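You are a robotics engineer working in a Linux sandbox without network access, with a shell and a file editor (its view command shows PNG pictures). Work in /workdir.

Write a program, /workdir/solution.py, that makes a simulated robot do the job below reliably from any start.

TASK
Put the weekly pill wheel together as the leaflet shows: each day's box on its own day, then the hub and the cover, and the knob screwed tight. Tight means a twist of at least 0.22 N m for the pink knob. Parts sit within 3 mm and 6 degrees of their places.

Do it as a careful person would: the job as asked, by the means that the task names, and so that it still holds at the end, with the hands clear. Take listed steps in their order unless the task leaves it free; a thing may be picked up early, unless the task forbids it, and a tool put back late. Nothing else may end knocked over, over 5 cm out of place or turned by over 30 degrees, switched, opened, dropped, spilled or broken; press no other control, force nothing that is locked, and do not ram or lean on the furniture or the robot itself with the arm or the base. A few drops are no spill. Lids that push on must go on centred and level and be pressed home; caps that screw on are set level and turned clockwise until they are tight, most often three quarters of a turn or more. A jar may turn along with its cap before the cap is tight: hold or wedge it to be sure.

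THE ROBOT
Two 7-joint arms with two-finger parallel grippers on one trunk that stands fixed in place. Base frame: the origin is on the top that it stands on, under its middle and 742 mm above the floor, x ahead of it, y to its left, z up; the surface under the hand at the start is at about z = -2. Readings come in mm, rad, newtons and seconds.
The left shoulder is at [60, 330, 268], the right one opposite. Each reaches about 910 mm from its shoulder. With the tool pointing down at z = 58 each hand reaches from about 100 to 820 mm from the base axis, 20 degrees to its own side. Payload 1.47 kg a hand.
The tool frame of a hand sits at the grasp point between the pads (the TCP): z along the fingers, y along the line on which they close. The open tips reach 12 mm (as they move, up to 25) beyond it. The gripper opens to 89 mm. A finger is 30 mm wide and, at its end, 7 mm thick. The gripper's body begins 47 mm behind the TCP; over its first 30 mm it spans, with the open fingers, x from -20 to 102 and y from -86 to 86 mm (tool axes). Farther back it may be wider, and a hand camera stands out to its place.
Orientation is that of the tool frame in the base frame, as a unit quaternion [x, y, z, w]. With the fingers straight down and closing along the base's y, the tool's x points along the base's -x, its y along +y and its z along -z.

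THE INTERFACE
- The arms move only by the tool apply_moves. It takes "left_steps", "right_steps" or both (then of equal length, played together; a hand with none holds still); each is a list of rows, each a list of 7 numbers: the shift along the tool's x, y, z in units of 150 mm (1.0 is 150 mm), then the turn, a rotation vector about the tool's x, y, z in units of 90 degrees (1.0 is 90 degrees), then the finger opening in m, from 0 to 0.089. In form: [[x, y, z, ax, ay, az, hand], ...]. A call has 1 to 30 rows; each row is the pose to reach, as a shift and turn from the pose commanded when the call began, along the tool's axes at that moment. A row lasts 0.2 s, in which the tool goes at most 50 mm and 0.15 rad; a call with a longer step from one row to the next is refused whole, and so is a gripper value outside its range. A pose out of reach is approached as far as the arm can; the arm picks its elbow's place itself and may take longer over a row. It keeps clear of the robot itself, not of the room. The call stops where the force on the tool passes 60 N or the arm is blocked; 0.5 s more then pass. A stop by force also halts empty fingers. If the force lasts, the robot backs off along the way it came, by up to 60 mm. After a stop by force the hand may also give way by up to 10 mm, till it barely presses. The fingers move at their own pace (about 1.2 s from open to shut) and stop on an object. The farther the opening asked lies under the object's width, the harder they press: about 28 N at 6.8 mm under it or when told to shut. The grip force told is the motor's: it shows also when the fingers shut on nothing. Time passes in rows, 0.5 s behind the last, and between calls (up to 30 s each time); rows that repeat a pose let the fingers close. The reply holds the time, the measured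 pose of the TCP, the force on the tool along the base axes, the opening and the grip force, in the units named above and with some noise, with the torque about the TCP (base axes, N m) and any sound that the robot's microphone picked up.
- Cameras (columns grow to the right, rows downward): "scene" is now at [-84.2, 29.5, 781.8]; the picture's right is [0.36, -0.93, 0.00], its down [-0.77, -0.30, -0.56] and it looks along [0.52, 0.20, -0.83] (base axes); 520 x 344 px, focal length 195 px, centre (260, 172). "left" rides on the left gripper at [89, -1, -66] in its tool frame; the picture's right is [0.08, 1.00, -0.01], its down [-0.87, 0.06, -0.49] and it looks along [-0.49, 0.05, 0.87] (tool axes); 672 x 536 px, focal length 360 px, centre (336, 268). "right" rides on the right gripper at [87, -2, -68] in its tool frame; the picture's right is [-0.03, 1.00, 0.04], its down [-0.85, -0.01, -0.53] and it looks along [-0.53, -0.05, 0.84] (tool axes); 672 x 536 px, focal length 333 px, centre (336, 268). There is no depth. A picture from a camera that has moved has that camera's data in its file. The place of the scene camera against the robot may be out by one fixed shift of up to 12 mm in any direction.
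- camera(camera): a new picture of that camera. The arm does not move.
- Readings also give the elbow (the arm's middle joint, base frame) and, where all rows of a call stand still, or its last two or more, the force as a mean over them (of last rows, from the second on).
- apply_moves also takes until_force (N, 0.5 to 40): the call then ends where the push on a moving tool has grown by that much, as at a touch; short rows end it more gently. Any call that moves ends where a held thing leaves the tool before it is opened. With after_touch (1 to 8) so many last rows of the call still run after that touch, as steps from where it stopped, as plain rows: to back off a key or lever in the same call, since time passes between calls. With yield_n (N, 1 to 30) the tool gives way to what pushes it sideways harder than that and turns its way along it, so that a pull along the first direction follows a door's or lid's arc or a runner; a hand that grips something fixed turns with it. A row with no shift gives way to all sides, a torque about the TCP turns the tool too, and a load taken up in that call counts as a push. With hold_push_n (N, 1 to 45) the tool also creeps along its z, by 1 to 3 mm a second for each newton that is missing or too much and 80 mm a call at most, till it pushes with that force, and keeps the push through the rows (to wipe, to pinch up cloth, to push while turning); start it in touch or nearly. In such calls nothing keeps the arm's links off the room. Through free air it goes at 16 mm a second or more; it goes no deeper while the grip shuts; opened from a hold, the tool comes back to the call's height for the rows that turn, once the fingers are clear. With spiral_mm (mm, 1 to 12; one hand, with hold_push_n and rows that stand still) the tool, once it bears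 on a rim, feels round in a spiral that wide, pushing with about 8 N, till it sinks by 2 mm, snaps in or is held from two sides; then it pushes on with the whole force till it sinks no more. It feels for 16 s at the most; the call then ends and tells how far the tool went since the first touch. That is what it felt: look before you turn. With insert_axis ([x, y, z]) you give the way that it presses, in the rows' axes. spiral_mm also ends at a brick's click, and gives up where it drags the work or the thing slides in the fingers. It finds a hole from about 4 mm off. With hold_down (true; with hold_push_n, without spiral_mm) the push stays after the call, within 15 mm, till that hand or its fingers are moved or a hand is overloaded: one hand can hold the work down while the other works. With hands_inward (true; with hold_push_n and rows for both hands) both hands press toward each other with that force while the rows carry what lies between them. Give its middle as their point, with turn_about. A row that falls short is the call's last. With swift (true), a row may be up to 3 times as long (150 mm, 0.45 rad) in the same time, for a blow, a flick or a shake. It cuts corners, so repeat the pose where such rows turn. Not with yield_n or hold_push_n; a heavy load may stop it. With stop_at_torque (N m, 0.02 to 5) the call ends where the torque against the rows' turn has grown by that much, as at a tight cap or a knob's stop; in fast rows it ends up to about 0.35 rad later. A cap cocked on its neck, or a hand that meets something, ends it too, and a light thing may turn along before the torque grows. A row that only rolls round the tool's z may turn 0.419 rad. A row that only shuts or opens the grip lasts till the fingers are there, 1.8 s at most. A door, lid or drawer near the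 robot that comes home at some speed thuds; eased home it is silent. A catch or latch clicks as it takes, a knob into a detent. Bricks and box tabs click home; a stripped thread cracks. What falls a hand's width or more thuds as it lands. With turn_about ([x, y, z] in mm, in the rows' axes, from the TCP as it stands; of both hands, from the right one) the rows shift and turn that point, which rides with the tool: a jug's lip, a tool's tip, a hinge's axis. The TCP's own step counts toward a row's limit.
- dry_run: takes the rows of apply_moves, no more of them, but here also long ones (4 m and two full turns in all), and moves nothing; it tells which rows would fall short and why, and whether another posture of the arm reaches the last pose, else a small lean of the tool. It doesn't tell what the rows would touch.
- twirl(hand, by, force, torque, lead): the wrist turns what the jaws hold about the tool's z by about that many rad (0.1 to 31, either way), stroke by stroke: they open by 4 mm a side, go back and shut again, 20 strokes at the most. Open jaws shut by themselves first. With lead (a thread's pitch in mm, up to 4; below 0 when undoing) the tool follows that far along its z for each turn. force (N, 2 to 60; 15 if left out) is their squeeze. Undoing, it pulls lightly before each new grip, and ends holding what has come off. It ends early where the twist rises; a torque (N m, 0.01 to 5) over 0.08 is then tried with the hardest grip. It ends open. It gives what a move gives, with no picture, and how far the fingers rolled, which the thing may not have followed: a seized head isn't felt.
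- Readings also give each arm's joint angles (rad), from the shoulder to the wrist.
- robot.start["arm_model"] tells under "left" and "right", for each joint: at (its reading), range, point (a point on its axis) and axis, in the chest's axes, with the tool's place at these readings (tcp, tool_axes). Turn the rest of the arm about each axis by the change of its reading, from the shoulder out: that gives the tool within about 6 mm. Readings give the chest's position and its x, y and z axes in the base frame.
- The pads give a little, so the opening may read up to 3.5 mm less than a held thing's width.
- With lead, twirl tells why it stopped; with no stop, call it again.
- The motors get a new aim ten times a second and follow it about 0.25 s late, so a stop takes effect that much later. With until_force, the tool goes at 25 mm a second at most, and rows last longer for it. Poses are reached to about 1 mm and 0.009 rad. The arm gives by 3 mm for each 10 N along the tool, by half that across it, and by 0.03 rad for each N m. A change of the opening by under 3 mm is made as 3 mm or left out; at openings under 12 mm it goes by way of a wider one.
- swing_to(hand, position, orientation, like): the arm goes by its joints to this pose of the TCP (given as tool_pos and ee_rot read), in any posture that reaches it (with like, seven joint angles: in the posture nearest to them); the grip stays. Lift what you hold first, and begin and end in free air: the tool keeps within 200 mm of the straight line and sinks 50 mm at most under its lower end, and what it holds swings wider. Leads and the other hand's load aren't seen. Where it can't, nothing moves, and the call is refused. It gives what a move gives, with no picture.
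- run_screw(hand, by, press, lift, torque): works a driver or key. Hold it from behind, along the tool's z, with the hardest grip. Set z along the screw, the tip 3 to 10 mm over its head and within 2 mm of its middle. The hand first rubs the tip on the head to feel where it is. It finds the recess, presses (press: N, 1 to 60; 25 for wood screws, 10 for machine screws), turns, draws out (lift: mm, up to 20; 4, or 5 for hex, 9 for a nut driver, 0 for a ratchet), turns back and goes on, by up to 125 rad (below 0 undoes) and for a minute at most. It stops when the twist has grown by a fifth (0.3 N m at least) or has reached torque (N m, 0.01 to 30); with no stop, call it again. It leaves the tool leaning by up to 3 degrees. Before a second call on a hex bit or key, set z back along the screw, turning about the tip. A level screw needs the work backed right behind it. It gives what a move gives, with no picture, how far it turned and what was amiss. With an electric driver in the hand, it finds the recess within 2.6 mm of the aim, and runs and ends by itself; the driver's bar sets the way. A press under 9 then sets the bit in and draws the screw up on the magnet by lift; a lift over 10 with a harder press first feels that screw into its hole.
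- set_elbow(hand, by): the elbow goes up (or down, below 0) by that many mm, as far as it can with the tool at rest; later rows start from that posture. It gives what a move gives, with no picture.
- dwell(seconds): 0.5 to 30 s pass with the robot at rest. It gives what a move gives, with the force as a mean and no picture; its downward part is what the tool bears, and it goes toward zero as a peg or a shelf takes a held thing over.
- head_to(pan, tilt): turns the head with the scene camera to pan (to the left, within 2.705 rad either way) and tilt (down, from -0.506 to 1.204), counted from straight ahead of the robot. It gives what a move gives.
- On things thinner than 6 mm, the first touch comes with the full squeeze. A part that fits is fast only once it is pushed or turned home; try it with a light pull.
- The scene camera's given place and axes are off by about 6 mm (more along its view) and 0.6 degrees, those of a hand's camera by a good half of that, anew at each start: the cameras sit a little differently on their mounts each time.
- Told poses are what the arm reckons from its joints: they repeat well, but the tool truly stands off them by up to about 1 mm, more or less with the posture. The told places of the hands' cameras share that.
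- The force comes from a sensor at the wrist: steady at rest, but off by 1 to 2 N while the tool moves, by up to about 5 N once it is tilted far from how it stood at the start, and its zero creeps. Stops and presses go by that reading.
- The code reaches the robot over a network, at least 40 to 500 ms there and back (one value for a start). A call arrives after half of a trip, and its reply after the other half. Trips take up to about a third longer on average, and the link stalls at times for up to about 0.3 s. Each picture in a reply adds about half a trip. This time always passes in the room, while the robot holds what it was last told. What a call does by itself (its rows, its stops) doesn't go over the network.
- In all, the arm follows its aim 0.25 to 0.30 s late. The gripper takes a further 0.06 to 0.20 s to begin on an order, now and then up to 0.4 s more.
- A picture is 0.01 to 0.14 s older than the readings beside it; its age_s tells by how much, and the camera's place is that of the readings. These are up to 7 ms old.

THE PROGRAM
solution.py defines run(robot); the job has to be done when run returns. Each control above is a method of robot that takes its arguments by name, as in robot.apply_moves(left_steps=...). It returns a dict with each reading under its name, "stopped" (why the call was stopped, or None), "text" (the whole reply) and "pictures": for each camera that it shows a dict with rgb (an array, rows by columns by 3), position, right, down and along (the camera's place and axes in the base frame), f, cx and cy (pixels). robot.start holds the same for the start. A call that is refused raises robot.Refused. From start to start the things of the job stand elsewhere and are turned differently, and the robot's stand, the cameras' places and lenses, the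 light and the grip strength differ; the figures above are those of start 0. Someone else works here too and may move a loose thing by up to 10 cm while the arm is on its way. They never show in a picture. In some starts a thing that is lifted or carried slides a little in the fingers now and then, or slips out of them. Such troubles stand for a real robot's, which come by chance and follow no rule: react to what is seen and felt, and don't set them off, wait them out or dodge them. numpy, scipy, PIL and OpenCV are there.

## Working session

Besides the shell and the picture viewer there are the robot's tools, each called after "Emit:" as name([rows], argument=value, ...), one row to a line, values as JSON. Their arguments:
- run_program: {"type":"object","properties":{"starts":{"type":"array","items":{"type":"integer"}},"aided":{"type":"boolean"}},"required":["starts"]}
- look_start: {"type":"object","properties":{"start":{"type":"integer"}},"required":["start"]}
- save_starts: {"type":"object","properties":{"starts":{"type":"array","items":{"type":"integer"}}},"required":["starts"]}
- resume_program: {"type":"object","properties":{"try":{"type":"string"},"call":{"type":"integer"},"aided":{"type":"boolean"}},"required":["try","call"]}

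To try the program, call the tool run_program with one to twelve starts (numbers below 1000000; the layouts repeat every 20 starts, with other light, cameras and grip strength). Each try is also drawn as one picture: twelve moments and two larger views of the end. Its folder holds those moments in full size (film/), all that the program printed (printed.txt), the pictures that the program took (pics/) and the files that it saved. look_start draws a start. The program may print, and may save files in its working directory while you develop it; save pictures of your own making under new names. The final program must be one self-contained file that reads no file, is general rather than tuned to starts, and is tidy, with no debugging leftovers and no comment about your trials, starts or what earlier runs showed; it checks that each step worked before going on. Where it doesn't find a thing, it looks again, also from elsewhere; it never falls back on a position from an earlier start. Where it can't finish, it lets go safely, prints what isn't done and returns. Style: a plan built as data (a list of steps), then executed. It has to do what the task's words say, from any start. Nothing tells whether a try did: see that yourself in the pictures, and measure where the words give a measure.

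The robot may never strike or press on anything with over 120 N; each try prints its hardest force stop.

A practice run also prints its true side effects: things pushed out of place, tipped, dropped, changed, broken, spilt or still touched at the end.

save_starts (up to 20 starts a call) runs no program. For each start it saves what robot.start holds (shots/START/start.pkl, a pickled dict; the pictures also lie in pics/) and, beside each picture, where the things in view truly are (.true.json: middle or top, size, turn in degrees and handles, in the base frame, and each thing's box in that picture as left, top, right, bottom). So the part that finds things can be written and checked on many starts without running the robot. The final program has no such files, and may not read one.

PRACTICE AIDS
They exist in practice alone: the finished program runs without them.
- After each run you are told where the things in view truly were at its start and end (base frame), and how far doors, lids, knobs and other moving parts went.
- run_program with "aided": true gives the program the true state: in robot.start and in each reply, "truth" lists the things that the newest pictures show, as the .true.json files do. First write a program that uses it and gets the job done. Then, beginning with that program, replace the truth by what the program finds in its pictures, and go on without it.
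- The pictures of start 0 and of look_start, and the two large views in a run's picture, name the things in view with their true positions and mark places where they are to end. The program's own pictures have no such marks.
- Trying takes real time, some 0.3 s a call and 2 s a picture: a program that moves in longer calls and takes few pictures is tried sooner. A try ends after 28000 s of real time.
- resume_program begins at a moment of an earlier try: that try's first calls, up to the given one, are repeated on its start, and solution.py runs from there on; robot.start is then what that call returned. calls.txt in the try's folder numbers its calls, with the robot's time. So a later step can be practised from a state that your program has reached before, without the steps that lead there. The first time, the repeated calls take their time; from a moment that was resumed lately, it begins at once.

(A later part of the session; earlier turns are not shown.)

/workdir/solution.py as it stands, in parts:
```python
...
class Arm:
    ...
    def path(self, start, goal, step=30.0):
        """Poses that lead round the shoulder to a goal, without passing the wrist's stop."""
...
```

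View /tmp/a.png

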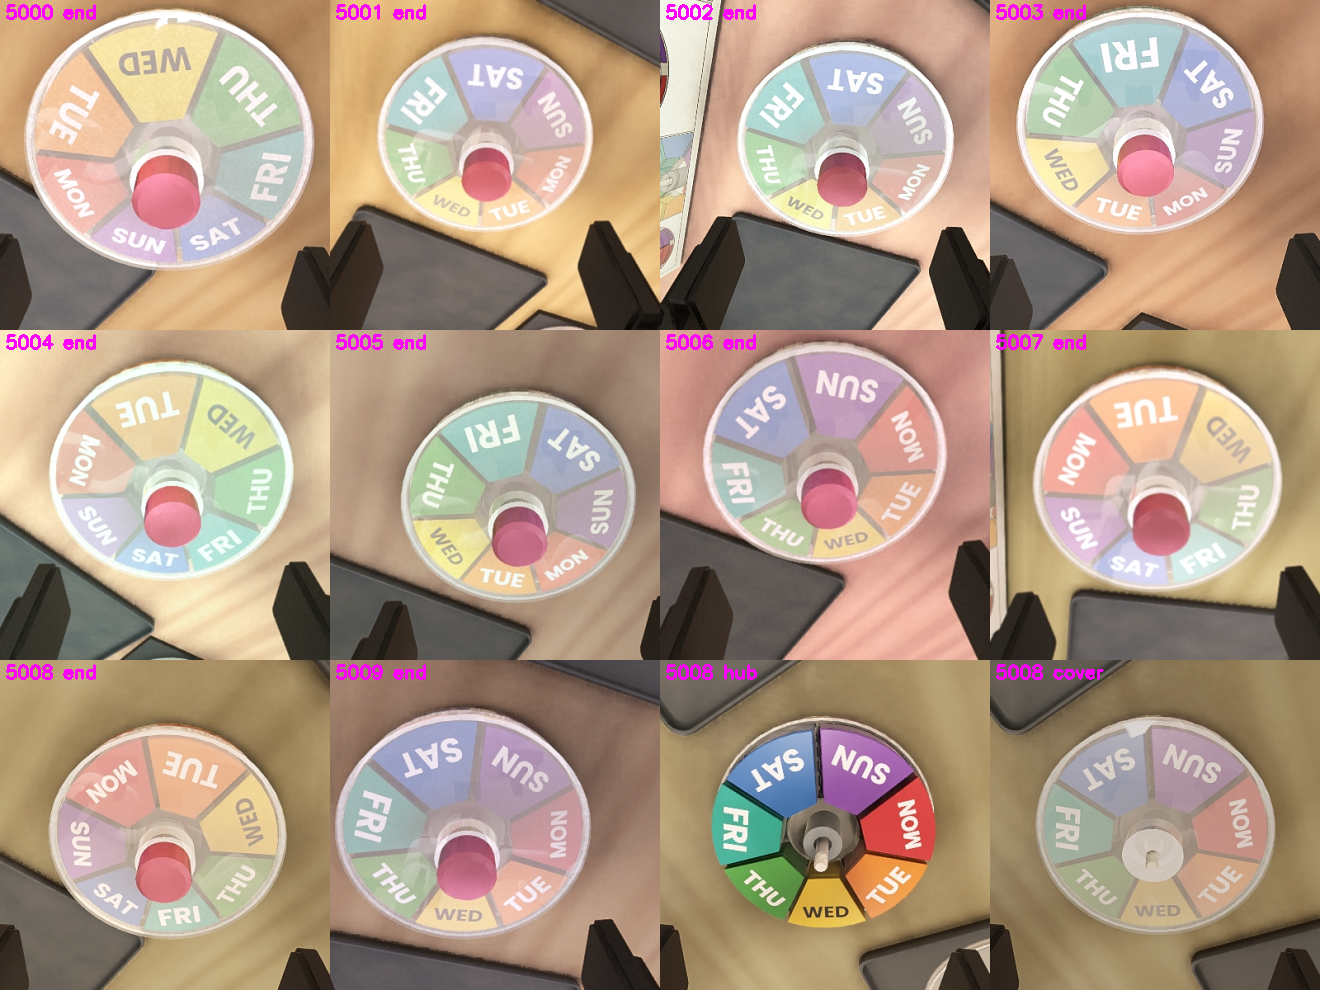

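```bash
cd /workdir && cat > /tmp/m.py <<'E'
import glob,cv2,json,numpy as np,os
ims=[]
for s,cs in ((5000,(12,16,20,23,38)),(5001,(254,304,313,316,319)),(5004,(42,148,156,159,163))):
    for c in cs:
        f=glob.glob(f'runs/072_start{s}/pics/{c:03d}_*.png')[0]
        im=cv2.resize(cv2.imread(f),(336,268),interpolation=cv2.INTER_AREA);cv2.putText(im,f'{s} {c}',(5,18),0,.6,(255,0,255),2);ims.append(im)
cv2.imwrite('/tmp/a.png',np.vstack([np.hstack(ims[i:i+5]) for i in range(0,15,5)]))
E
python /tmp/m.py; sed -n 8,40p runs/072_start5000/calls.txt | tr '\n' ';'; ls runs/072_start5000/pics | grep -v png | head -3
```

```text
8 23.9 s swing_to;9 24.2 s camera;10 33.5 s swing_to;11 34.7 s apply_moves;12 35.0 s camera;13 40.4 s apply_moves;14 44.6 s swing_to;15 44.8 s camera;16 50.2 s swing_to;17 50.6 s camera;18 56.4 s apply_moves;19 57.6 s apply_moves;20 60.6 s apply_moves;21 62.4 s apply_moves;22 67.4 s apply_moves;23 68.8 s apply_moves;24 70.4 s apply_moves;25 73.7 s apply_moves;26 75.2 s apply_moves;27 77.1 s apply_moves;28 77.3 s camera;29 82.1 s swing_to;30 82.4 s camera;31 89.2 s swing_to;32 89.5 s camera;33 98.9 s swing_to;34 100.1 s apply_moves;35 100.3 s camera;36 106.4 s apply_moves;37 107.7 s apply_moves;38 111.4 s apply_moves;39 113.0 s apply_moves;40 116.3 s swing_to;000_left.json
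000_right.json
000_scene.json
```

View /tmp/a.png

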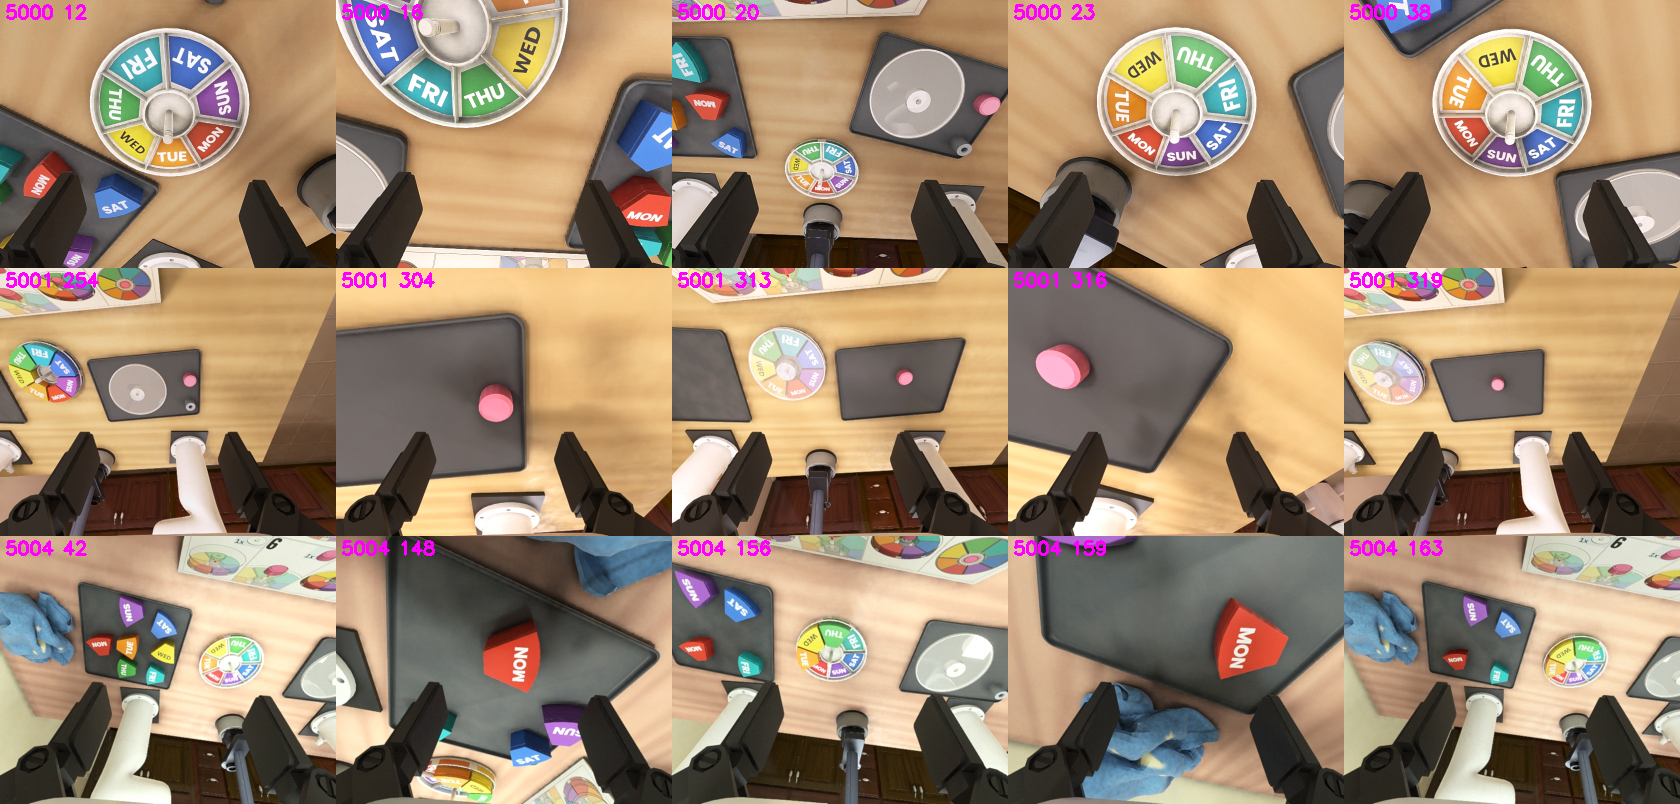

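Emit:
run_program(starts=[5010,5011,5012,5013,5014,5015,5016,5017,5018,5019])

```text
start 5010: the program ran to its end; ended at 920 s after 416 calls; force stops 0; side effects: none; picture: runs/073_start5010/film.png
truly, at the start (base frame, mm): pill wheel dish middle [268.0, 52.0, 28.0], turned 27.0 degrees; red day box middle [290.0, 244.0, 15.0], turned -69.0 degrees; orange day box middle [374.0, 230.0, 15.0], turned 62.0 degrees; yellow day box middle [287.0, 336.0, 15.0], turned -71.0 degrees; green day box middle [358.0, 330.0, 15.0], turned -76.0 degrees; teal day box middle [300.0, 409.0, 15.0], turned 171.0 degrees; blue day box middle [218.0, 331.0, 15.0], turned -34.0 degrees; purple day box middle [218.0, 226.0, 15.0], turned 36.0 degrees; gray hub middle [301.0, -291.0, 16.0], turned 2.0 degrees; clear cover middle [344.0, -165.0, 13.0], turned 52.0 degrees; pink knob middle [418.0, -302.0, 12.0], turned -31.0 degrees; cover tray middle [350.0, -205.0, 4.0], turned -82.0 degrees; pill wheel leaflet middle [567.0, 75.0, 131.0], turned -89.0 degrees; day box tray middle [287.0, 318.0, 3.0], turned -87.0 degrees
truly, at the end (base frame, mm): pill wheel dish middle [266.0, 56.0, 28.0], turned 21.0 degrees; red day box middle [283.0, 8.0, 17.0], turned 21.0 degrees; orange day box middle [239.0, 12.0, 17.0], turned -32.0 degrees; yellow day box middle [215.0, 49.0, 17.0], turned -82.0 degrees; green day box middle [228.0, 91.0, 17.0], turned -133.0 degrees; teal day box middle [270.0, 106.0, 17.0], turned 175.0 degrees; blue day box middle [308.0, 84.0, 17.0], turned 124.0 degrees; purple day box middle [314.0, 40.0, 17.0], turned 72.0 degrees; gray hub middle [266.0, 56.0, 17.0], turned 55.0 degrees; clear cover middle [266.0, 56.0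, 36.0], turned 75.0 degrees; pink knob middle [266.0, 56.0, 57.0], turned 98.0 degrees; day box tray middle [287.0, 318.0, 3.0], turned -87.0 degrees; cover tray middle [350.0, -205.0, 4.0], turned -82.0 degrees; blue pajama top middle [238.0, 570.0, 28.0], its own corners (two of the hem, then the upper outer ends) [[261.0, 582.0, 10.0], [238.0, 588.0, 0.0], [167.0, 649.0, -1.0], [277.0, 474.0, 14.0]], the middle of its top edge [189.0, 545.0, 0.0], 22% lying open; pill wheel leaflet middle [567.0, 75.0, 131.0], turned -89.0 degrees
knob tightened with 0.35 N m
the pill wheel is put together

start 5011: the program ran to its end; ended at 816 s after 451 calls; force stops 0; side effects: none; picture: runs/073_start5011/film.png
truly, at the start (base frame, mm): pill wheel dish middle [283.0, 105.0, 22.0], turned 16.0 degrees; red day box middle [370.0, 299.0, 8.0], turned 99.0 degrees; yellow day box middle [302.0, 267.0, 8.0], turned 57.0 degrees; teal day box middle [221.0, 285.0, 8.0], turned -86.0 degrees; blue day box middle [369.0, 383.0, 8.0], turned 25.0 degrees; purple day box middle [292.0, 345.0, 8.0], turned 93.0 degrees; gray hub middle [248.0, -249.0, 9.0], turned 58.0 degrees; clear cover middle [292.0, -149.0, 6.0], turned 130.0 degrees; pink knob middle [353.0, -253.0, 6.0], turned -118.0 degrees; pill wheel leaflet middle [541.0, 89.0, 123.0], turned -95.0 degrees; blue pajama top middle [278.0, 633.0, 20.0], its own corners (two of the hem, then the upper outer ends) [[303.0, 642.0, 3.0], [280.0, 651.0, -8.0], [218.0, 721.0, -8.0], [305.0, 533.0, 6.0]], the middle of its top edge [227.0, 615.0, -8.0], 22% lying open; day box tray middle [302.0, 366.0, -4.0], turned -90.0 degrees; cover tray middle [290.0, -161.0, -4.0], turned -91.0 degrees
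truly, at the end (base frame, mm): pill wheel dish middle [280.0, 107.0, 22.0], turned 5.0 degrees; red day box middle [284.0, 54.0, 10.0], turned 5.0 degrees; orange day box middle [241.0, 71.0, 10.0], turned -46.0 degrees; yellow day box middle [226.0, 114.0, 10.0], turned -98.0 degrees; green day box middle [252.0, 153.0, 10.0], turned -149.0 degrees; teal day box middle [299.0, 157.0, 10.0], turned 159.0 degrees; blue day box middle [330.0, 123.0, 10.0], turned 108.0 degrees; purple day box middle [325.0, 77.0, 10.0], turned 56.0 degrees; clear cover middle [280.0, 107.0, 30.0], turned 151.0 degrees; pink knob middle [280.0, 107.0, 52.0], turned 88.0 degrees; day box tray middle [302.0, 366.0, -4.0], turned -90.0 degrees; cover tray middle [290.0, -161.0, -4.0], turned -91.0 degrees; blue pajama top middle [278.0, 633.0, 20.0], its own corners (two of the hem, then the upper outer ends) [[303.0, 642.0, 3.0], [280.0, 651.0, -8.0], [218.0, 721.0, -8.0], [305.0, 533.0, 6.0]], the middle of its top edge [227.0, 615.0, -8.0], 22% lying open; pill wheel leaflet middle [541.0, 89.0, 123.0], turned -95.0 degrees
knob tightened with 0.48 N m
the pill wheel is put together

start 5012: the program ran to its end; ended at 779 s after 407 calls; force stops 0; side effects: none; picture: runs/073_start5012/film.png
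truly, at the start (base frame, mm): pill wheel dish middle [410.0, 34.0, 27.0], turned -10.0 degrees; red day box middle [377.0, 291.0, 15.0], turned -119.0 degrees; orange day box middle [441.0, 295.0, 15.0], turned -164.0 degrees; yellow day box middle [299.0, 238.0, 15.0], turned 53.0 degrees; green day box middle [316.0, 319.0, 15.0], turned -7.0 degrees; teal day box middle [431.0, 374.0, 15.0], turned -87.0 degrees; blue day box middle [374.0, 210.0, 15.0], turned -35.0 degrees; purple day box middle [453.0, 220.0, 15.0], turned 121.0 degrees; gray hub middle [296.0, -305.0, 16.0], turned 43.0 degrees; clear cover middle [349.0, -205.0, 13.0], turned 98.0 degrees; pink knob middle [360.0, -310.0, 13.0], turned 107.0 degrees; pill wheel leaflet middle [607.0, -26.0, 131.0], turned -92.0 degrees; day box tray middle [390.0, 303.0, 4.0], turned -103.0 degrees; cover tray middle [338.0, -240.0, 4.0], turned -96.0 degrees; blue pajama top middle [392.0, 583.0, 28.0], its own corners (two of the hem, then the upper outer ends) [[418.0, 590.0, 10.0], [396.0, 601.0, 0.0], [339.0, 675.0, -1.0], [411.0, 481.0, 14.0]], the middle of its top edge [340.0, 569.0, 0.0], 22% lying open
truly, at the end (base frame, mm): pill wheel dish middle [407.0, 41.0, 27.0], turned -22.0 degrees; red day box middle [389.0, -5.0, 16.0], turned -22.0 degrees; orange day box middle [361.0, 27.0, 16.0], turned -74.0 degrees; yellow day box middle [368.0, 68.0, 16.0], turned -125.0 degrees; green day box middle [404.0, 88.0, 16.0], turned -176.0 degrees; teal day box middle [443.0, 73.0, 16.0], turned 133.0 degrees; blue day box middle [455.0, 33.0, 16.0], turned 81.0 degrees; purple day box middle [431.0, -3.0, 16.0], turned 29.0 degrees; gray hub middle [407.0, 40.0, 17.0], turned 80.0 degrees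; clear cover middle [407.0, 40.0, 35.0], turned 102.0 degrees; pink knob middle [407.0, 41.0, 55.0], turned 65.0 degrees; day box tray middle [390.0, 303.0, 4.0], turned -103.0 degrees; cover tray middle [338.0, -240.0, 4.0], turned -96.0 degrees; blue pajama top middle [392.0, 583.0, 28.0], its own corners (two of the hem, then the upper outer ends) [[418.0, 590.0, 10.0], [396.0, 601.0, 0.0], [339.0, 675.0, -1.0], [411.0, 481.0, 14.0]], the middle of its top edge [340.0, 569.0, 0.0], 22% lying open
knob tightened with 0.33 N m
the pill wheel is put together

start 5013: the program ran to its end; ended at 763 s after 377 calls; force stops 0; side effects: none; picture: runs/073_start5013/film.png
truly, at the start (base frame, mm): pill wheel dish middle [261.0, -96.0, 24.0], turned 112.0 degrees; red day box middle [325.0, 186.0, 11.0], turned 113.0 degrees; orange day box middle [263.0, 195.0, 11.0], turned -86.0 degrees; yellow day box middle [242.0, 109.0, 11.0], turned 70.0 degrees; green day box middle [393.0, 199.0, 11.0], turned -94.0 degrees; teal day box middle [396.0, 78.0, 11.0], turned -89.0 degrees; blue day box middle [330.0, 288.0, 11.0], turned 159.0 degrees; purple day box middle [316.0, 87.0, 11.0], turned 39.0 degrees; clear cover middle [259.0, -327.0, 9.0], turned 165.0 degrees; pink knob middle [307.0, -434.0, 9.0], turned -167.0 degrees; pill wheel leaflet middle [544.0, -106.0, 127.0], turned -97.0 degrees; cover tray middle [277.0, -351.0, 0.0], turned -92.0 degrees; day box tray middle [324.0, 191.0, -1.0], turned -97.0 degrees
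truly, at the end (base frame, mm): pill wheel dish middle [260.0, -93.0, 24.0], turned -37.0 degrees; red day box middle [231.0, -133.0, 12.0], turned -38.0 degrees; orange day box middle [210.0, -93.0, 12.0], turned -88.0 degrees; yellow day box middle [227.0, -54.0, 12.0], turned -140.0 degrees; green day box middle [270.0, -43.0, 12.0], turned 169.0 degrees; teal day box middle [305.0, -69.0, 12.0], turned 117.0 degrees; blue day box middle [306.0, -113.0, 12.0], turned 66.0 degrees; purple day box middle [272.0, -140.0, 12.0], turned 14.0 degrees; gray hub middle [260.0, -93.0, 13.0], turned -85.0 degrees; clear cover middle [260.0, -93.0, 31.0], turned 65.0 degrees; pink knob middle [260.0, -93.0, 52.0], turned 115.0 degrees; blue pajama top middle [301.0, 474.0, 24.0], its own corners (two of the hem, then the upper outer ends) [[326.0, 482.0, 6.0], [304.0, 492.0, -4.0], [245.0, 564.0, -5.0], [323.0, 372.0, 10.0]], the middle of its top edge [249.0, 457.0, -4.0], 22% lying open; cover tray middle [277.0, -351.0, 0.0], turned -92.0 degrees; day box tray middle [324.0, 191.0, -1.0], turned -97.0 degrees; pill wheel leaflet middle [544.0, -106.0, 127.0], turned -97.0 degrees
knob tightened with 0.44 N m
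the pill wheel is put together

start 5014: the program ran to its end; ended at 879 s after 465 calls; force stops 0; side effects: none; picture: runs/073_start5014/film.png
truly, at the start (base frame, mm): pill wheel dish middle [348.0, 51.0, 22.0], turned -97.0 degrees; red day box middle [233.0, 301.0, 10.0], turned -100.0 degrees; orange day box middle [287.0, 393.0, 10.0], turned 59.0 degrees; yellow day box middle [385.0, 283.0, 10.0], turned -32.0 degrees; green day box middle [229.0, 202.0, 10.0], turned -59.0 degrees; teal day box middle [329.0, 197.0, 10.0], turned -66.0 degrees; blue day box middle [307.0, 312.0, 10.0], turned 30.0 degrees; purple day box middle [396.0, 197.0, 10.0], turned 116.0 degrees; gray hub middle [328.0, -308.0, 11.0], turned 101.0 degrees; clear cover middle [357.0, -157.0, 8.0], turned 10.0 degrees; pink knob middle [390.0, -277.0, 7.0], turned 6.0 degrees; day box tray middle [304.0, 296.0, -1.0], turned -86.0 degrees; pill wheel leaflet middle [581.0, 83.0, 126.0], turned -85.0 degrees; cover tray middle [351.0, -211.0, -1.0], turned -82.0 degrees
truly, at the end (base frame, mm): pill wheel dish middle [346.0, 59.0, 22.0], turned 152.0 degrees; red day box middle [369.0, 102.0, 11.0], turned 153.0 degrees; orange day box middle [394.0, 68.0, 11.0], turned 102.0 degrees; yellow day box middle [384.0, 26.0, 11.0], turned 50.0 degrees; green day box middle [344.0, 9.0, 11.0], turned -2.0 degrees; teal day box middle [306.0, 28.0, 11.0], turned -54.0 degrees; blue day box middle [298.0, 71.0, 11.0], turned -105.0 degrees; purple day box middle [325.0, 104.0, 11.0], turned -156.0 degrees; gray hub middle [346.0, 59.0, 12.0], turned 48.0 degrees; clear cover middle [346.0, 59.0, 30.0], turned -77.0 degrees; pink knob middle [346.0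, 59.0, 51.0], turned 135.0 degrees; day box tray middle [304.0, 296.0, -1.0], turned -86.0 degrees; cover tray middle [351.0, -211.0, -1.0], turned -82.0 degrees; blue pajama top middle [244.0, 599.0, 23.0], its own corners (two of the hem, then the upper outer ends) [[267.0, 611.0, 5.0], [244.0, 617.0, -6.0], [173.0, 678.0, -6.0], [284.0, 503.0, 9.0]], the middle of its top edge [196.0, 574.0, -6.0], 22% lying open; pill wheel leaflet middle [581.0, 83.0, 126.0], turned -85.0 degrees
install purple box: the fingers missed the purple box
knob tightened with 0.27 N m
the pill wheel is put together

start 5015: the program ran to its end; ended at 776 s after 414 calls; force stops 0; side effects: none; picture: runs/073_start5015/film.png
truly, at the start (base frame, mm): pill wheel dish middle [342.0, 57.0, 28.0], turned -69.0 degrees; red day box middle [405.0, 321.0, 14.0], turned 103.0 degrees; orange day box middle [391.0, 255.0, 14.0], turned 7.0 degrees; yellow day box middle [303.0, 335.0, 14.0], turned 86.0 degrees; green day box middle [287.0, 394.0, 14.0], turned 148.0 degrees; teal day box middle [312.0, 218.0, 14.0], turned 112.0 degrees; blue day box middle [246.0, 208.0, 14.0], turned 89.0 degrees; purple day box middle [214.0, 335.0, 14.0], turned 171.0 degrees; gray hub middle [334.0, -313.0, 15.0], turned -40.0 degrees; clear cover middle [367.0, -188.0, 12.0], turned -126.0 degrees; pink knob middle [402.0, -298.0, 11.0], turned 176.0 degrees; pill wheel leaflet middle [591.0, 66.0, 129.0], turned -87.0 degrees; day box tray middle [308.0, 320.0, 2.0], turned -86.0 degrees; cover tray middle [376.0, -221.0, 2.0], turned -84.0 degrees; blue pajama top middle [255.0, 574.0, 26.0], its own corners (two of the hem, then the upper outer ends) [[278.0,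 586.0, 8.0], [255.0, 592.0, -2.0], [184.0, 653.0, -3.0], [294.0, 478.0, 12.0]], the middle of its top edge [206.0, 549.0, -2.0], 22% lying open
truly, at the end (base frame, mm): pill wheel dish middle [344.0, 54.0, 28.0], turned -69.0 degrees; red day box middle [295.0, 34.0, 16.0], turned -68.0 degrees; orange day box middle [297.0, 81.0, 16.0], turned -120.0 degrees; yellow day box middle [335.0, 107.0, 16.0], turned -171.0 degrees; green day box middle [379.0, 93.0, 16.0], turned 137.0 degrees; teal day box middle [397.0, 51.0, 16.0], turned 85.0 degrees; blue day box middle [374.0, 9.0, 16.0], turned 34.0 degrees; purple day box middle [327.0, 3.0, 16.0], turned -17.0 degrees; clear cover middle [344.0, 54.0, 36.0], turned -102.0 degrees; pink knob middle [344.0, 54.0, 58.0], turned 92.0 degrees; day box tray middle [308.0, 320.0, 2.0], turned -86.0 degrees; cover tray middle [376.0, -221.0, 2.0], turned -84.0 degrees; blue pajama top middle [255.0, 574.0, 26.0], its own corners (two of the hem, then the upper outer ends) [[278.0, 586.0, 8.0], [255.0, 592.0, -2.0], [184.0, 653.0, -3.0], [294.0, 478.0, 12.0]], the middle of its top edge [206.0, 549.0, -2.0], 22% lying open; pill wheel leaflet middle [591.0, 66.0, 129.0], turned -87.0 degrees
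install green box: the fingers met something on the way to the green box
knob tightened with 0.40 N m
the pill wheel is put together

start 5016: the program ran to its end; ended at 782 s after 425 calls; force stops 0; side effects: none; picture: runs/073_start5016/film.png
truly, at the start (base frame, mm): pill wheel dish middle [303.0, 67.0, 20.0], turned -134.0 degrees; red day box middle [464.0, 233.0, 8.0], turned -147.0 degrees; orange day box middle [292.0, 219.0, 8.0], turned 87.0 degrees; yellow day box middle [360.0, 342.0, 8.0], turned 122.0 degrees; green day box middle [309.0, 308.0, 8.0], turned -106.0 degrees; teal day box middle [435.0, 350.0, 8.0], turned 84.0 degrees; blue day box middle [360.0, 237.0, 8.0], turned -177.0 degrees; purple day box middle [357.0, 410.0, 8.0], turned -105.0 degrees; gray hub middle [294.0, -309.0, 9.0], turned 124.0 degrees; clear cover middle [337.0, -180.0, 6.0], turned 4.0 degrees; pink knob middle [389.0, -323.0, 5.0], turned 134.0 degrees; day box tray middle [370.0, 328.0, -3.0], turned -89.0 degrees; pill wheel leaflet middle [623.0, 58.0, 124.0], turned -87.0 degrees; cover tray middle [341.0, -209.0, -3.0], turned -86.0 degrees
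truly, at the end (base frame, mm): pill wheel dish middle [296.0, 69.0, 20.0], turned -140.0 degrees; red day box middle [266.0, 105.0, 9.0], turned -140.0 degrees; orange day box middle [305.0, 115.0, 9.0], turned 168.0 degrees; yellow day box middle [338.0, 90.0, 9.0], turned 115.0 degrees; green day box middle [339.0, 49.0, 9.0], turned 66.0 degrees; teal day box middle [308.0, 23.0, 9.0], turned 14.0 degrees; blue day box middle [267.0, 32.0, 9.0], turned -37.0 degrees; purple day box middle [249.0, 68.0, 9.0], turned -88.0 degrees; gray hub middle [296.0, 69.0, 9.0], turned 176.0 degrees; clear cover middle [296.0, 68.0, 27.0], turned 27.0 degrees; pink knob middle [296.0, 69.0, 47.0], turned 144.0 degrees; day box tray middle [370.0, 328.0, -3.0], turned -89.0 degrees; cover tray middle [340.0, -207.0, -3.0], turned -86.0 degrees; blue pajama top middle [324.0, 601.0, 21.0], its own corners (two of the hem, then the upper outer ends) [[348.0, 612.0, 4.0], [325.0, 620.0, -7.0], [258.0, 685.0, -7.0], [357.0, 503.0, 7.0]], the middle of its top edge [274.0, 580.0, -7.0], 22% lying open
knob tightened with 0.41 N m
the pill wheel is put together

start 5017: the program ran to its end; ended at 883 s after 457 calls; force stops 0; side effects: none; picture: runs/073_start5017/film.png
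truly, at the start (base frame, mm): pill wheel dish middle [363.0, 36.0, 30.0], turned 78.0 degrees; red day box middle [393.0, 342.0, 17.0], turned 124.0 degrees; orange day box middle [343.0, 220.0, 17.0], turned 111.0 degrees; yellow day box middle [406.0, 250.0, 17.0], turned 1.0 degrees; green day box middle [253.0, 313.0, 17.0], turned -171.0 degrees; teal day box middle [318.0, 310.0, 17.0], turned 50.0 degrees; blue day box middle [263.0, 231.0, 17.0], turned 91.0 degrees; purple day box middle [303.0, 412.0, 17.0], turned 170.0 degrees; gray hub middle [310.0, -347.0, 17.0], turned 6.0 degrees; clear cover middle [337.0, -191.0, 14.0], turned 130.0 degrees; pink knob middle [389.0, -320.0, 14.0], turned -39.0 degrees; pill wheel leaflet middle [589.0, 27.0, 132.0], turned -84.0 degrees; day box tray middle [326.0, 322.0, 5.0], turned -83.0 degrees; cover tray middle [331.0, -236.0, 5.0], turned -82.0 degrees; blue pajama top middle [279.0, 581.0, 29.0], its own corners (two of the hem, then the upper outer ends) [[303.0, 593.0, 12.0], [280.0, 599.0, 1.0], [211.0, 663.0, 1.0], [316.0, 484.0, 15.0]], the middle of its top edge [230.0, 558.0, 1.0], 22% lying open
truly, at the end (base frame, mm): pill wheel dish middle [359.0, 38.0, 30.0], turned 61.0 degrees; red day box middle [404.0, 12.0, 18.0], turned 60.0 degrees; orange day box middle [367.0, -14.0, 18.0], turned 9.0 degrees; yellow day box middle [325.0, 0.0, 18.0], turned -42.0 degrees; green day box middle [307.0, 40.0, 18.0], turned -94.0 degrees; teal day box middle [329.0, 80.0, 18.0], turned -145.0 degrees; blue day box middle [373.0, 86.0, 18.0], turned 164.0 degrees; purple day box middle [406.0, 56.0, 18.0], turned 113.0 degrees; gray hub middle [359.0, 38.0, 19.0], turned 39.0 degrees; clear cover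 middle [359.0, 37.0, 37.0], turned 133.0 degrees; pink knob middle [359.0, 38.0, 59.0], turned -4.0 degrees; day box tray middle [326.0, 322.0, 5.0], turned -83.0 degrees; cover tray middle [331.0, -236.0, 5.0], turned -82.0 degrees; blue pajama top middle [279.0, 581.0, 29.0], its own corners (two of the hem, then the upper outer ends) [[303.0, 593.0, 12.0], [280.0, 599.0, 1.0], [211.0, 663.0, 1.0], [316.0, 484.0, 15.0]], the middle of its top edge [230.0, 558.0, 1.0], 22% lying open
install yellow box: the fingers met something on the way to the yellow box
knob tightened with 0.38 N m
the pill wheel is put together

start 5018: the program ran to its end; ended at 837 s after 403 calls; force stops 0; side effects: none; picture: runs/073_start5018/film.png
truly, at the start (base frame, mm): pill wheel dish middle [344.0, 107.0, 21.0], turned -77.0 degrees; red day box middle [285.0, 350.0, 8.0], turned -109.0 degrees; orange day box middle [440.0, 355.0, 8.0], turned -28.0 degrees; yellow day box middle [405.0, 277.0, 8.0], turned 14.0 degrees; green day box middle [340.0, 459.0, 8.0], turned -21.0 degrees; teal day box middle [350.0, 374.0, 8.0], turned 134.0 degrees; blue day box middle [270.0, 273.0, 8.0], turned 40.0 degrees; purple day box middle [337.0, 252.0, 8.0], turned -102.0 degrees; gray hub middle [325.0, -206.0, 9.0], turned 27.0 degrees; clear cover middle [360.0, -70.0, 6.0], turned -75.0 degrees; pink knob middle [413.0, -199.0, 5.0], turned -3.0 degrees; pill wheel leaflet middle [595.0, 122.0, 123.0], turned -86.0 degrees; cover tray middle [359.0, -119.0, -4.0], turned -86.0 degrees; day box tray middle [353.0, 356.0, -3.0], turned -97.0 degrees; blue pajama top middle [277.0, 645.0, 20.0], its own corners (two of the hem, then the upper outer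 ends) [[301.0, 656.0, 3.0], [277.0, 663.0, -8.0], [208.0, 726.0, -8.0], [314.0, 548.0, 6.0]], the middle of its top edge [228.0, 621.0, -8.0], 22% lying open
truly, at the end (base frame, mm): pill wheel dish middle [339.0, 111.0, 21.0], turned 148.0 degrees; red day box middle [365.0, 155.0, 9.0], turned 148.0 degrees; orange day box middle [390.0, 118.0, 9.0], turned 97.0 degrees; yellow day box middle [376.0, 76.0, 9.0], turned 46.0 degrees; green day box middle [334.0, 61.0, 9.0], turned -5.0 degrees; teal day box middle [297.0, 82.0, 9.0], turned -57.0 degrees; blue day box middle [291.0, 127.0, 9.0], turned -108.0 degrees; purple day box middle [321.0, 158.0, 9.0], turned -160.0 degrees; clear cover middle [340.0, 111.0, 28.0], turned 178.0 degrees; pink knob middle [339.0, 111.0, 50.0], turned -116.0 degrees; day box tray middle [353.0, 356.0, -3.0], turned -97.0 degrees; cover tray middle [359.0, -119.0, -4.0], turned -86.0 degrees; pill wheel leaflet middle [595.0, 122.0, 123.0], turned -86.0 degrees; blue pajama top middle [277.0, 645.0, 20.0], its own corners (two of the hem, then the upper outer ends) [[301.0, 656.0, 3.0], [277.0, 663.0, -8.0], [208.0, 726.0, -8.0], [314.0, 548.0, 6.0]], the middle of its top edge [228.0, 621.0, -8.0], 22% lying open
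knob tightened with 0.33 N m
the pill wheel is put together

start 5019: the program ran to its end; ended at 800 s after 414 calls; force stops 0; side effects: none; picture: runs/073_start5019/film.png
truly, at the start (base frame, mm): pill wheel dish middle [232.0, -20.0, 27.0], turned 19.0 degrees; red day box middle [193.0, 226.0, 15.0], turned 163.0 degrees; orange day box middle [298.0, 131.0, 15.0], turned 88.0 degrees; yellow day box middle [219.0, 151.0, 15.0], turned 16.0 degrees; green day box middle [362.0, 138.0, 15.0], turned -177.0 degrees; teal day box middle [290.0, 213.0, 15.0], turned 138.0 degrees; blue day box middle [354.0, 234.0, 15.0], turned 121.0 degrees; purple day box middle [251.0, 326.0, 15.0], turned -85.0 degrees; gray hub middle [277.0, -352.0, 16.0], turned 77.0 degrees; clear cover middle [296.0, -247.0, 13.0], turned -40.0 degrees; pink knob middle [366.0, -357.0, 12.0], turned -73.0 degrees; pill wheel leaflet middle [541.0, 4.0, 130.0], turned -80.0 degrees; cover tray middle [315.0, -271.0, 3.0], turned -81.0 degrees; day box tray middle [274.0, 231.0, 3.0], turned -81.0 degrees
truly, at the end (base frame, mm): pill wheel dish middle [230.0, -13.0, 27.0], turned 15.0 degrees; red day box middle [243.0, -61.0, 16.0], turned 15.0 degrees; orange day box middle [199.0, -53.0, 16.0], turned -37.0 degrees; yellow day box middle [179.0, -14.0, 16.0], turned -88.0 degrees; green day box middle [197.0, 26.0, 16.0], turned -140.0 degrees; teal day box middle [239.0, 37.0, 16.0], turned 168.0 degrees; blue day box middle [275.0, 10.0, 16.0], turned 117.0 degrees; purple day box middle [275.0, -33.0, 16.0], turned 66.0 degrees; gray hub middle [229.0, -13.0, 16.0], turned 131.0 degrees; clear cover middle [230.0, -12.0, 35.0], turned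 -14.0 degrees; pink knob middle [230.0, -13.0, 57.0], turned -39.0 degrees; cover tray middle [315.0, -271.0, 3.0], turned -81.0 degrees; day box tray middle [274.0, 231.0, 3.0], turned -81.0 degrees; blue pajama top middle [225.0, 531.0, 27.0], its own corners (two of the hem, then the upper outer ends) [[248.0, 543.0, 9.0], [225.0, 549.0, -1.0], [154.0, 610.0, -2.0], [265.0, 435.0, 13.0]], the middle of its top edge [177.0, 506.0, -1.0], 22% lying open
knob tightened with 0.37 N m
the pill wheel is put together
```

```bash
cd /workdir && cmp solution.py runs/073_start5010/solution.py && echo same; for s in 5011 5014 5015 5017 5018; do echo -n "$s: "; ls runs/073_start$s/pics/*.png | xargs -n1 basename | sed 's/.png//; s/_left/l/; s/_right/r/' | tail -n +11 | head -n -10 | tr '\n' ' '; echo; done
cat > /tmp/m.py <<'E'
import glob,cv2,numpy as np,os
ims=[]
for s in range(5010,5020):
    f=sorted(glob.glob(f'runs/073_start{s}/pics/*.png'),key=lambda p:int(os.path.basename(p).split('_')[0]))[-1]
    im=cv2.resize(cv2.imread(f)[50:410,156:516],(260,260),interpolation=cv2.INTER_AREA);cv2.putText(im,f'{s} end',(5,18),0,.6,(255,0,255),2);ims.append(im)
cv2.imwrite('/tmp/a.png',np.vstack([np.hstack(ims[i:i+5]) for i in (0,5)]))
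E
python /tmp/m.py
```

```text
same
5011: 046l 050l 060l 064l 068l 077l 081l 090l 094l 098l 106l 110l 113l 131l 140l 143l 147l 155l 160l 167l 171l 175l 183l 187l 195l 198l 203l 210l 215l 222l 225l 230l 237l 241l 244l 260l 269l 272l 275l 282l 288r 291r 299r 304r 311r 316r 323r 327r 335r 339r 349r 
5014: 042l 046l 056l 059l 064l 071l 075l 086l 089l 094l 101l 104l 113l 117l 121l 128l 130l 134l 151l 159l 162l 166l 173l 176l 185l 188l 192l 194l 196l 198l 202l 210l 214l 218l 224l 227l 235l 238l 243l 249l 252l 260l 263l 266l 272l 277r 280r 287r 292r 298r 301r 308r 313r 319r 322r 331r 334r 
5015: 042l 046l 055l 058l 062l 064l 067l 069l 073l 081l 085l 089l 096l 099l 109l 112l 117l 123l 127l 135l 138l 142l 149l 152l 162l 166l 170l 176l 179l 182l 196l 204l 207l 211l 218l 221l 229l 232l 236l 242l 246l 253l 256l 259l 266l 270r 273r 281r 286r 293r 296r 303r 308r 314r 317r 326r 
5017: 043l 046l 049l 070l 078l 082l 087l 094l 096l 099l 107l 110l 113l 134l 144l 147l 152l 159l 162l 170l 173l 177l 184l 188l 198l 201l 206l 212l 215l 224l 227l 232l 238l 241l 249l 252l 256l 263l 266l 275l 278l 281l 287l 292r 295r 303r 308r 314r 317r 325r 329r 335r 339r 347r 350r 359r 
5018: 046l 050l 060l 064l 068l 077l 081l 091l 094l 099l 107l 112l 121l 124l 129l 137l 141l 149l 152l 157l 165l 169l 177l 180l 185l 192l 197l 204l 208l 212l 219l 224l 231l 235l 238l 245l 251r 254r 262r 266r 274r 278r 285r 290r 297r 301r 310r 
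```

View /tmp/a.png

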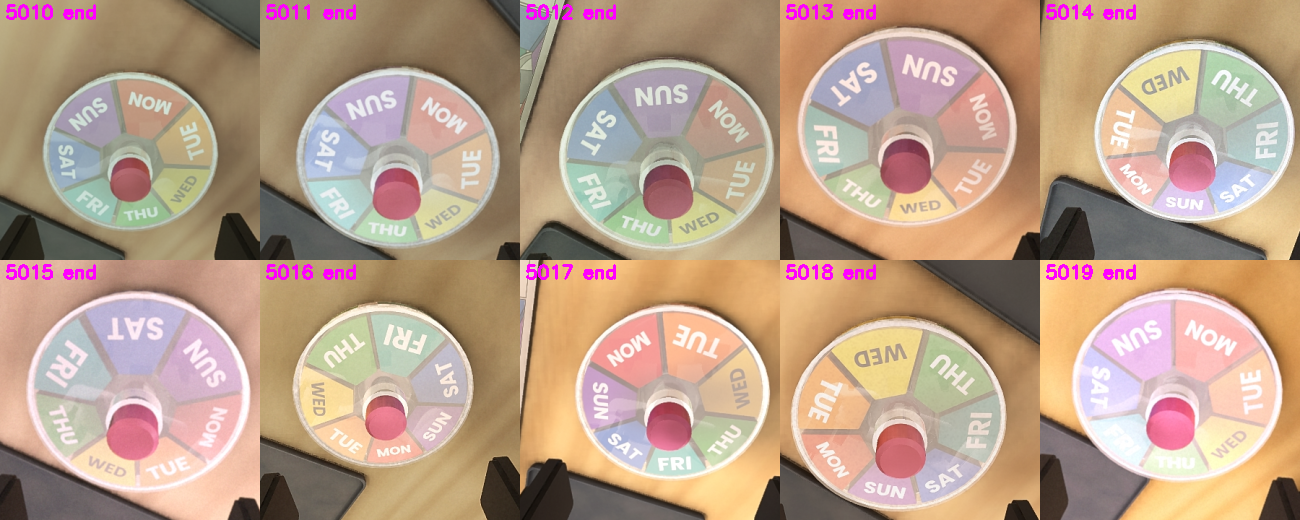

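```bash
cd /workdir && cat > /tmp/m.py <<'E'
import glob,cv2,numpy as np
ims=[]
for s,c in ((5011,311),(5015,293),(5018,274),(5014,42),(5015,42),(5017,43),(5014,192),(5015,62),(5017,107)):
    im=cv2.imread(glob.glob(f'runs/073_start{s}/pics/{c:03d}_*.png')[0])[20:380,96:576]
    im=cv2.resize(im,(360,270),interpolation=cv2.INTER_AREA);cv2.putText(im,f'{s} {c}',(5,18),0,.6,(255,0,255),2);ims.append(im)
for c in (96,99,110):
    im=cv2.resize(cv2.imread(glob.glob(f'runs/073_start5017/pics/{c:03d}_*.png')[0])[20:380,96:576],(360,270),interpolation=cv2.INTER_AREA);cv2.putText(im,f'5017 {c}',(5,18),0,.6,(255,0,255),2);ims.append(im)
cv2.imwrite('/tmp/a.png',np.vstack([np.hstack(ims[i:i+3]) for i in (0,3,6,9)]))
E
python /tmp/m.py; cp solution.py data/solution_final.py; grep -nE "^\s*#" solution.py | grep -v -- '-----' ; grep -n "print(" solution.py
```

```text
173:# The wheel at its nominal size; its true size is measured. The days run clockwise from Monday, along x.
626:# tool: the tool's pose in the part's frame; direct: the part can be put in its seat with this grip.
1407:        print(f"knob tightened with {reached[-1]:.2f} N m")
1444:                print(f"{titles[index]}: {trouble}")
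1447:            print("not done:", ", ".join(titles[index:]))
1449:    print("the pill wheel is put together")
```

View /tmp/a.png

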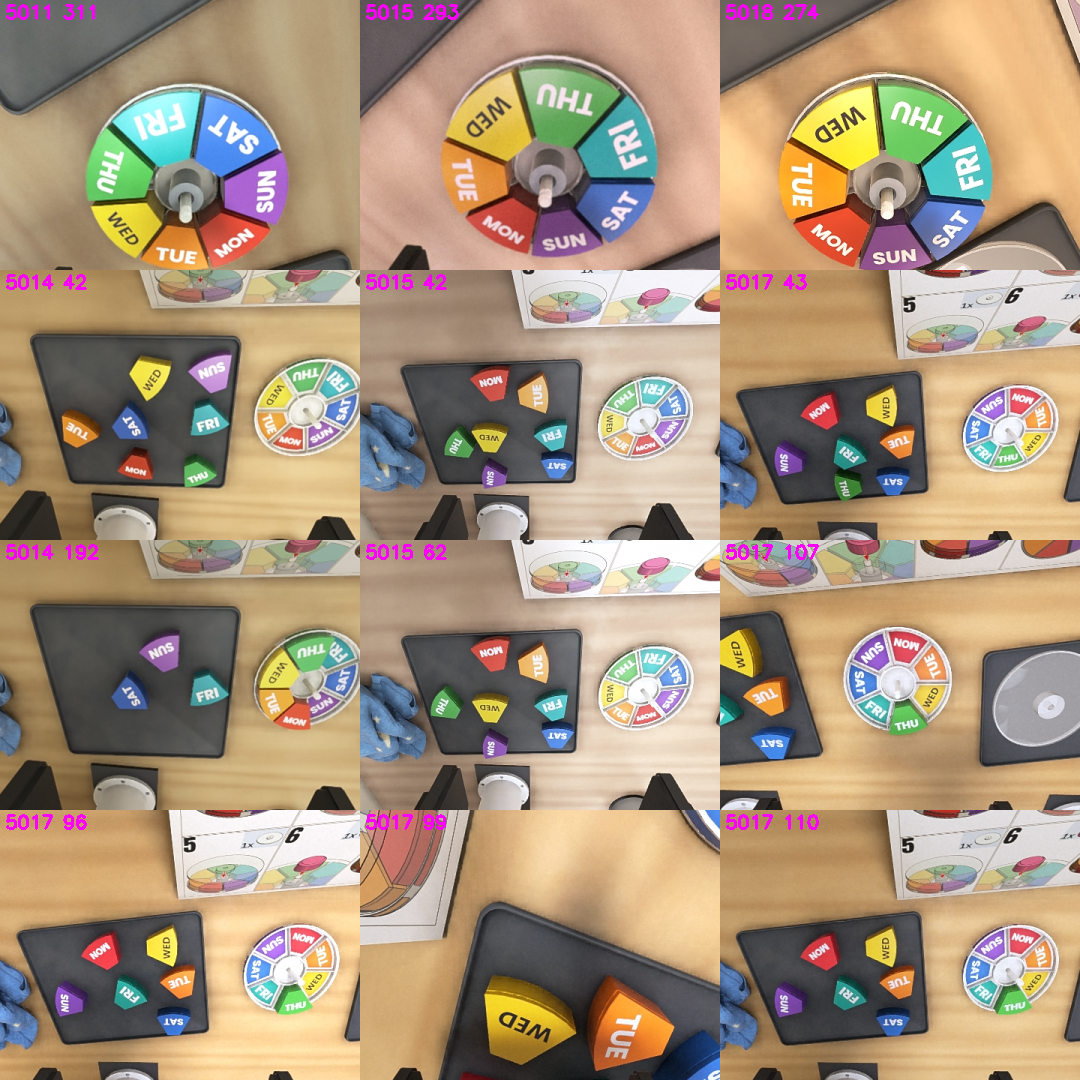

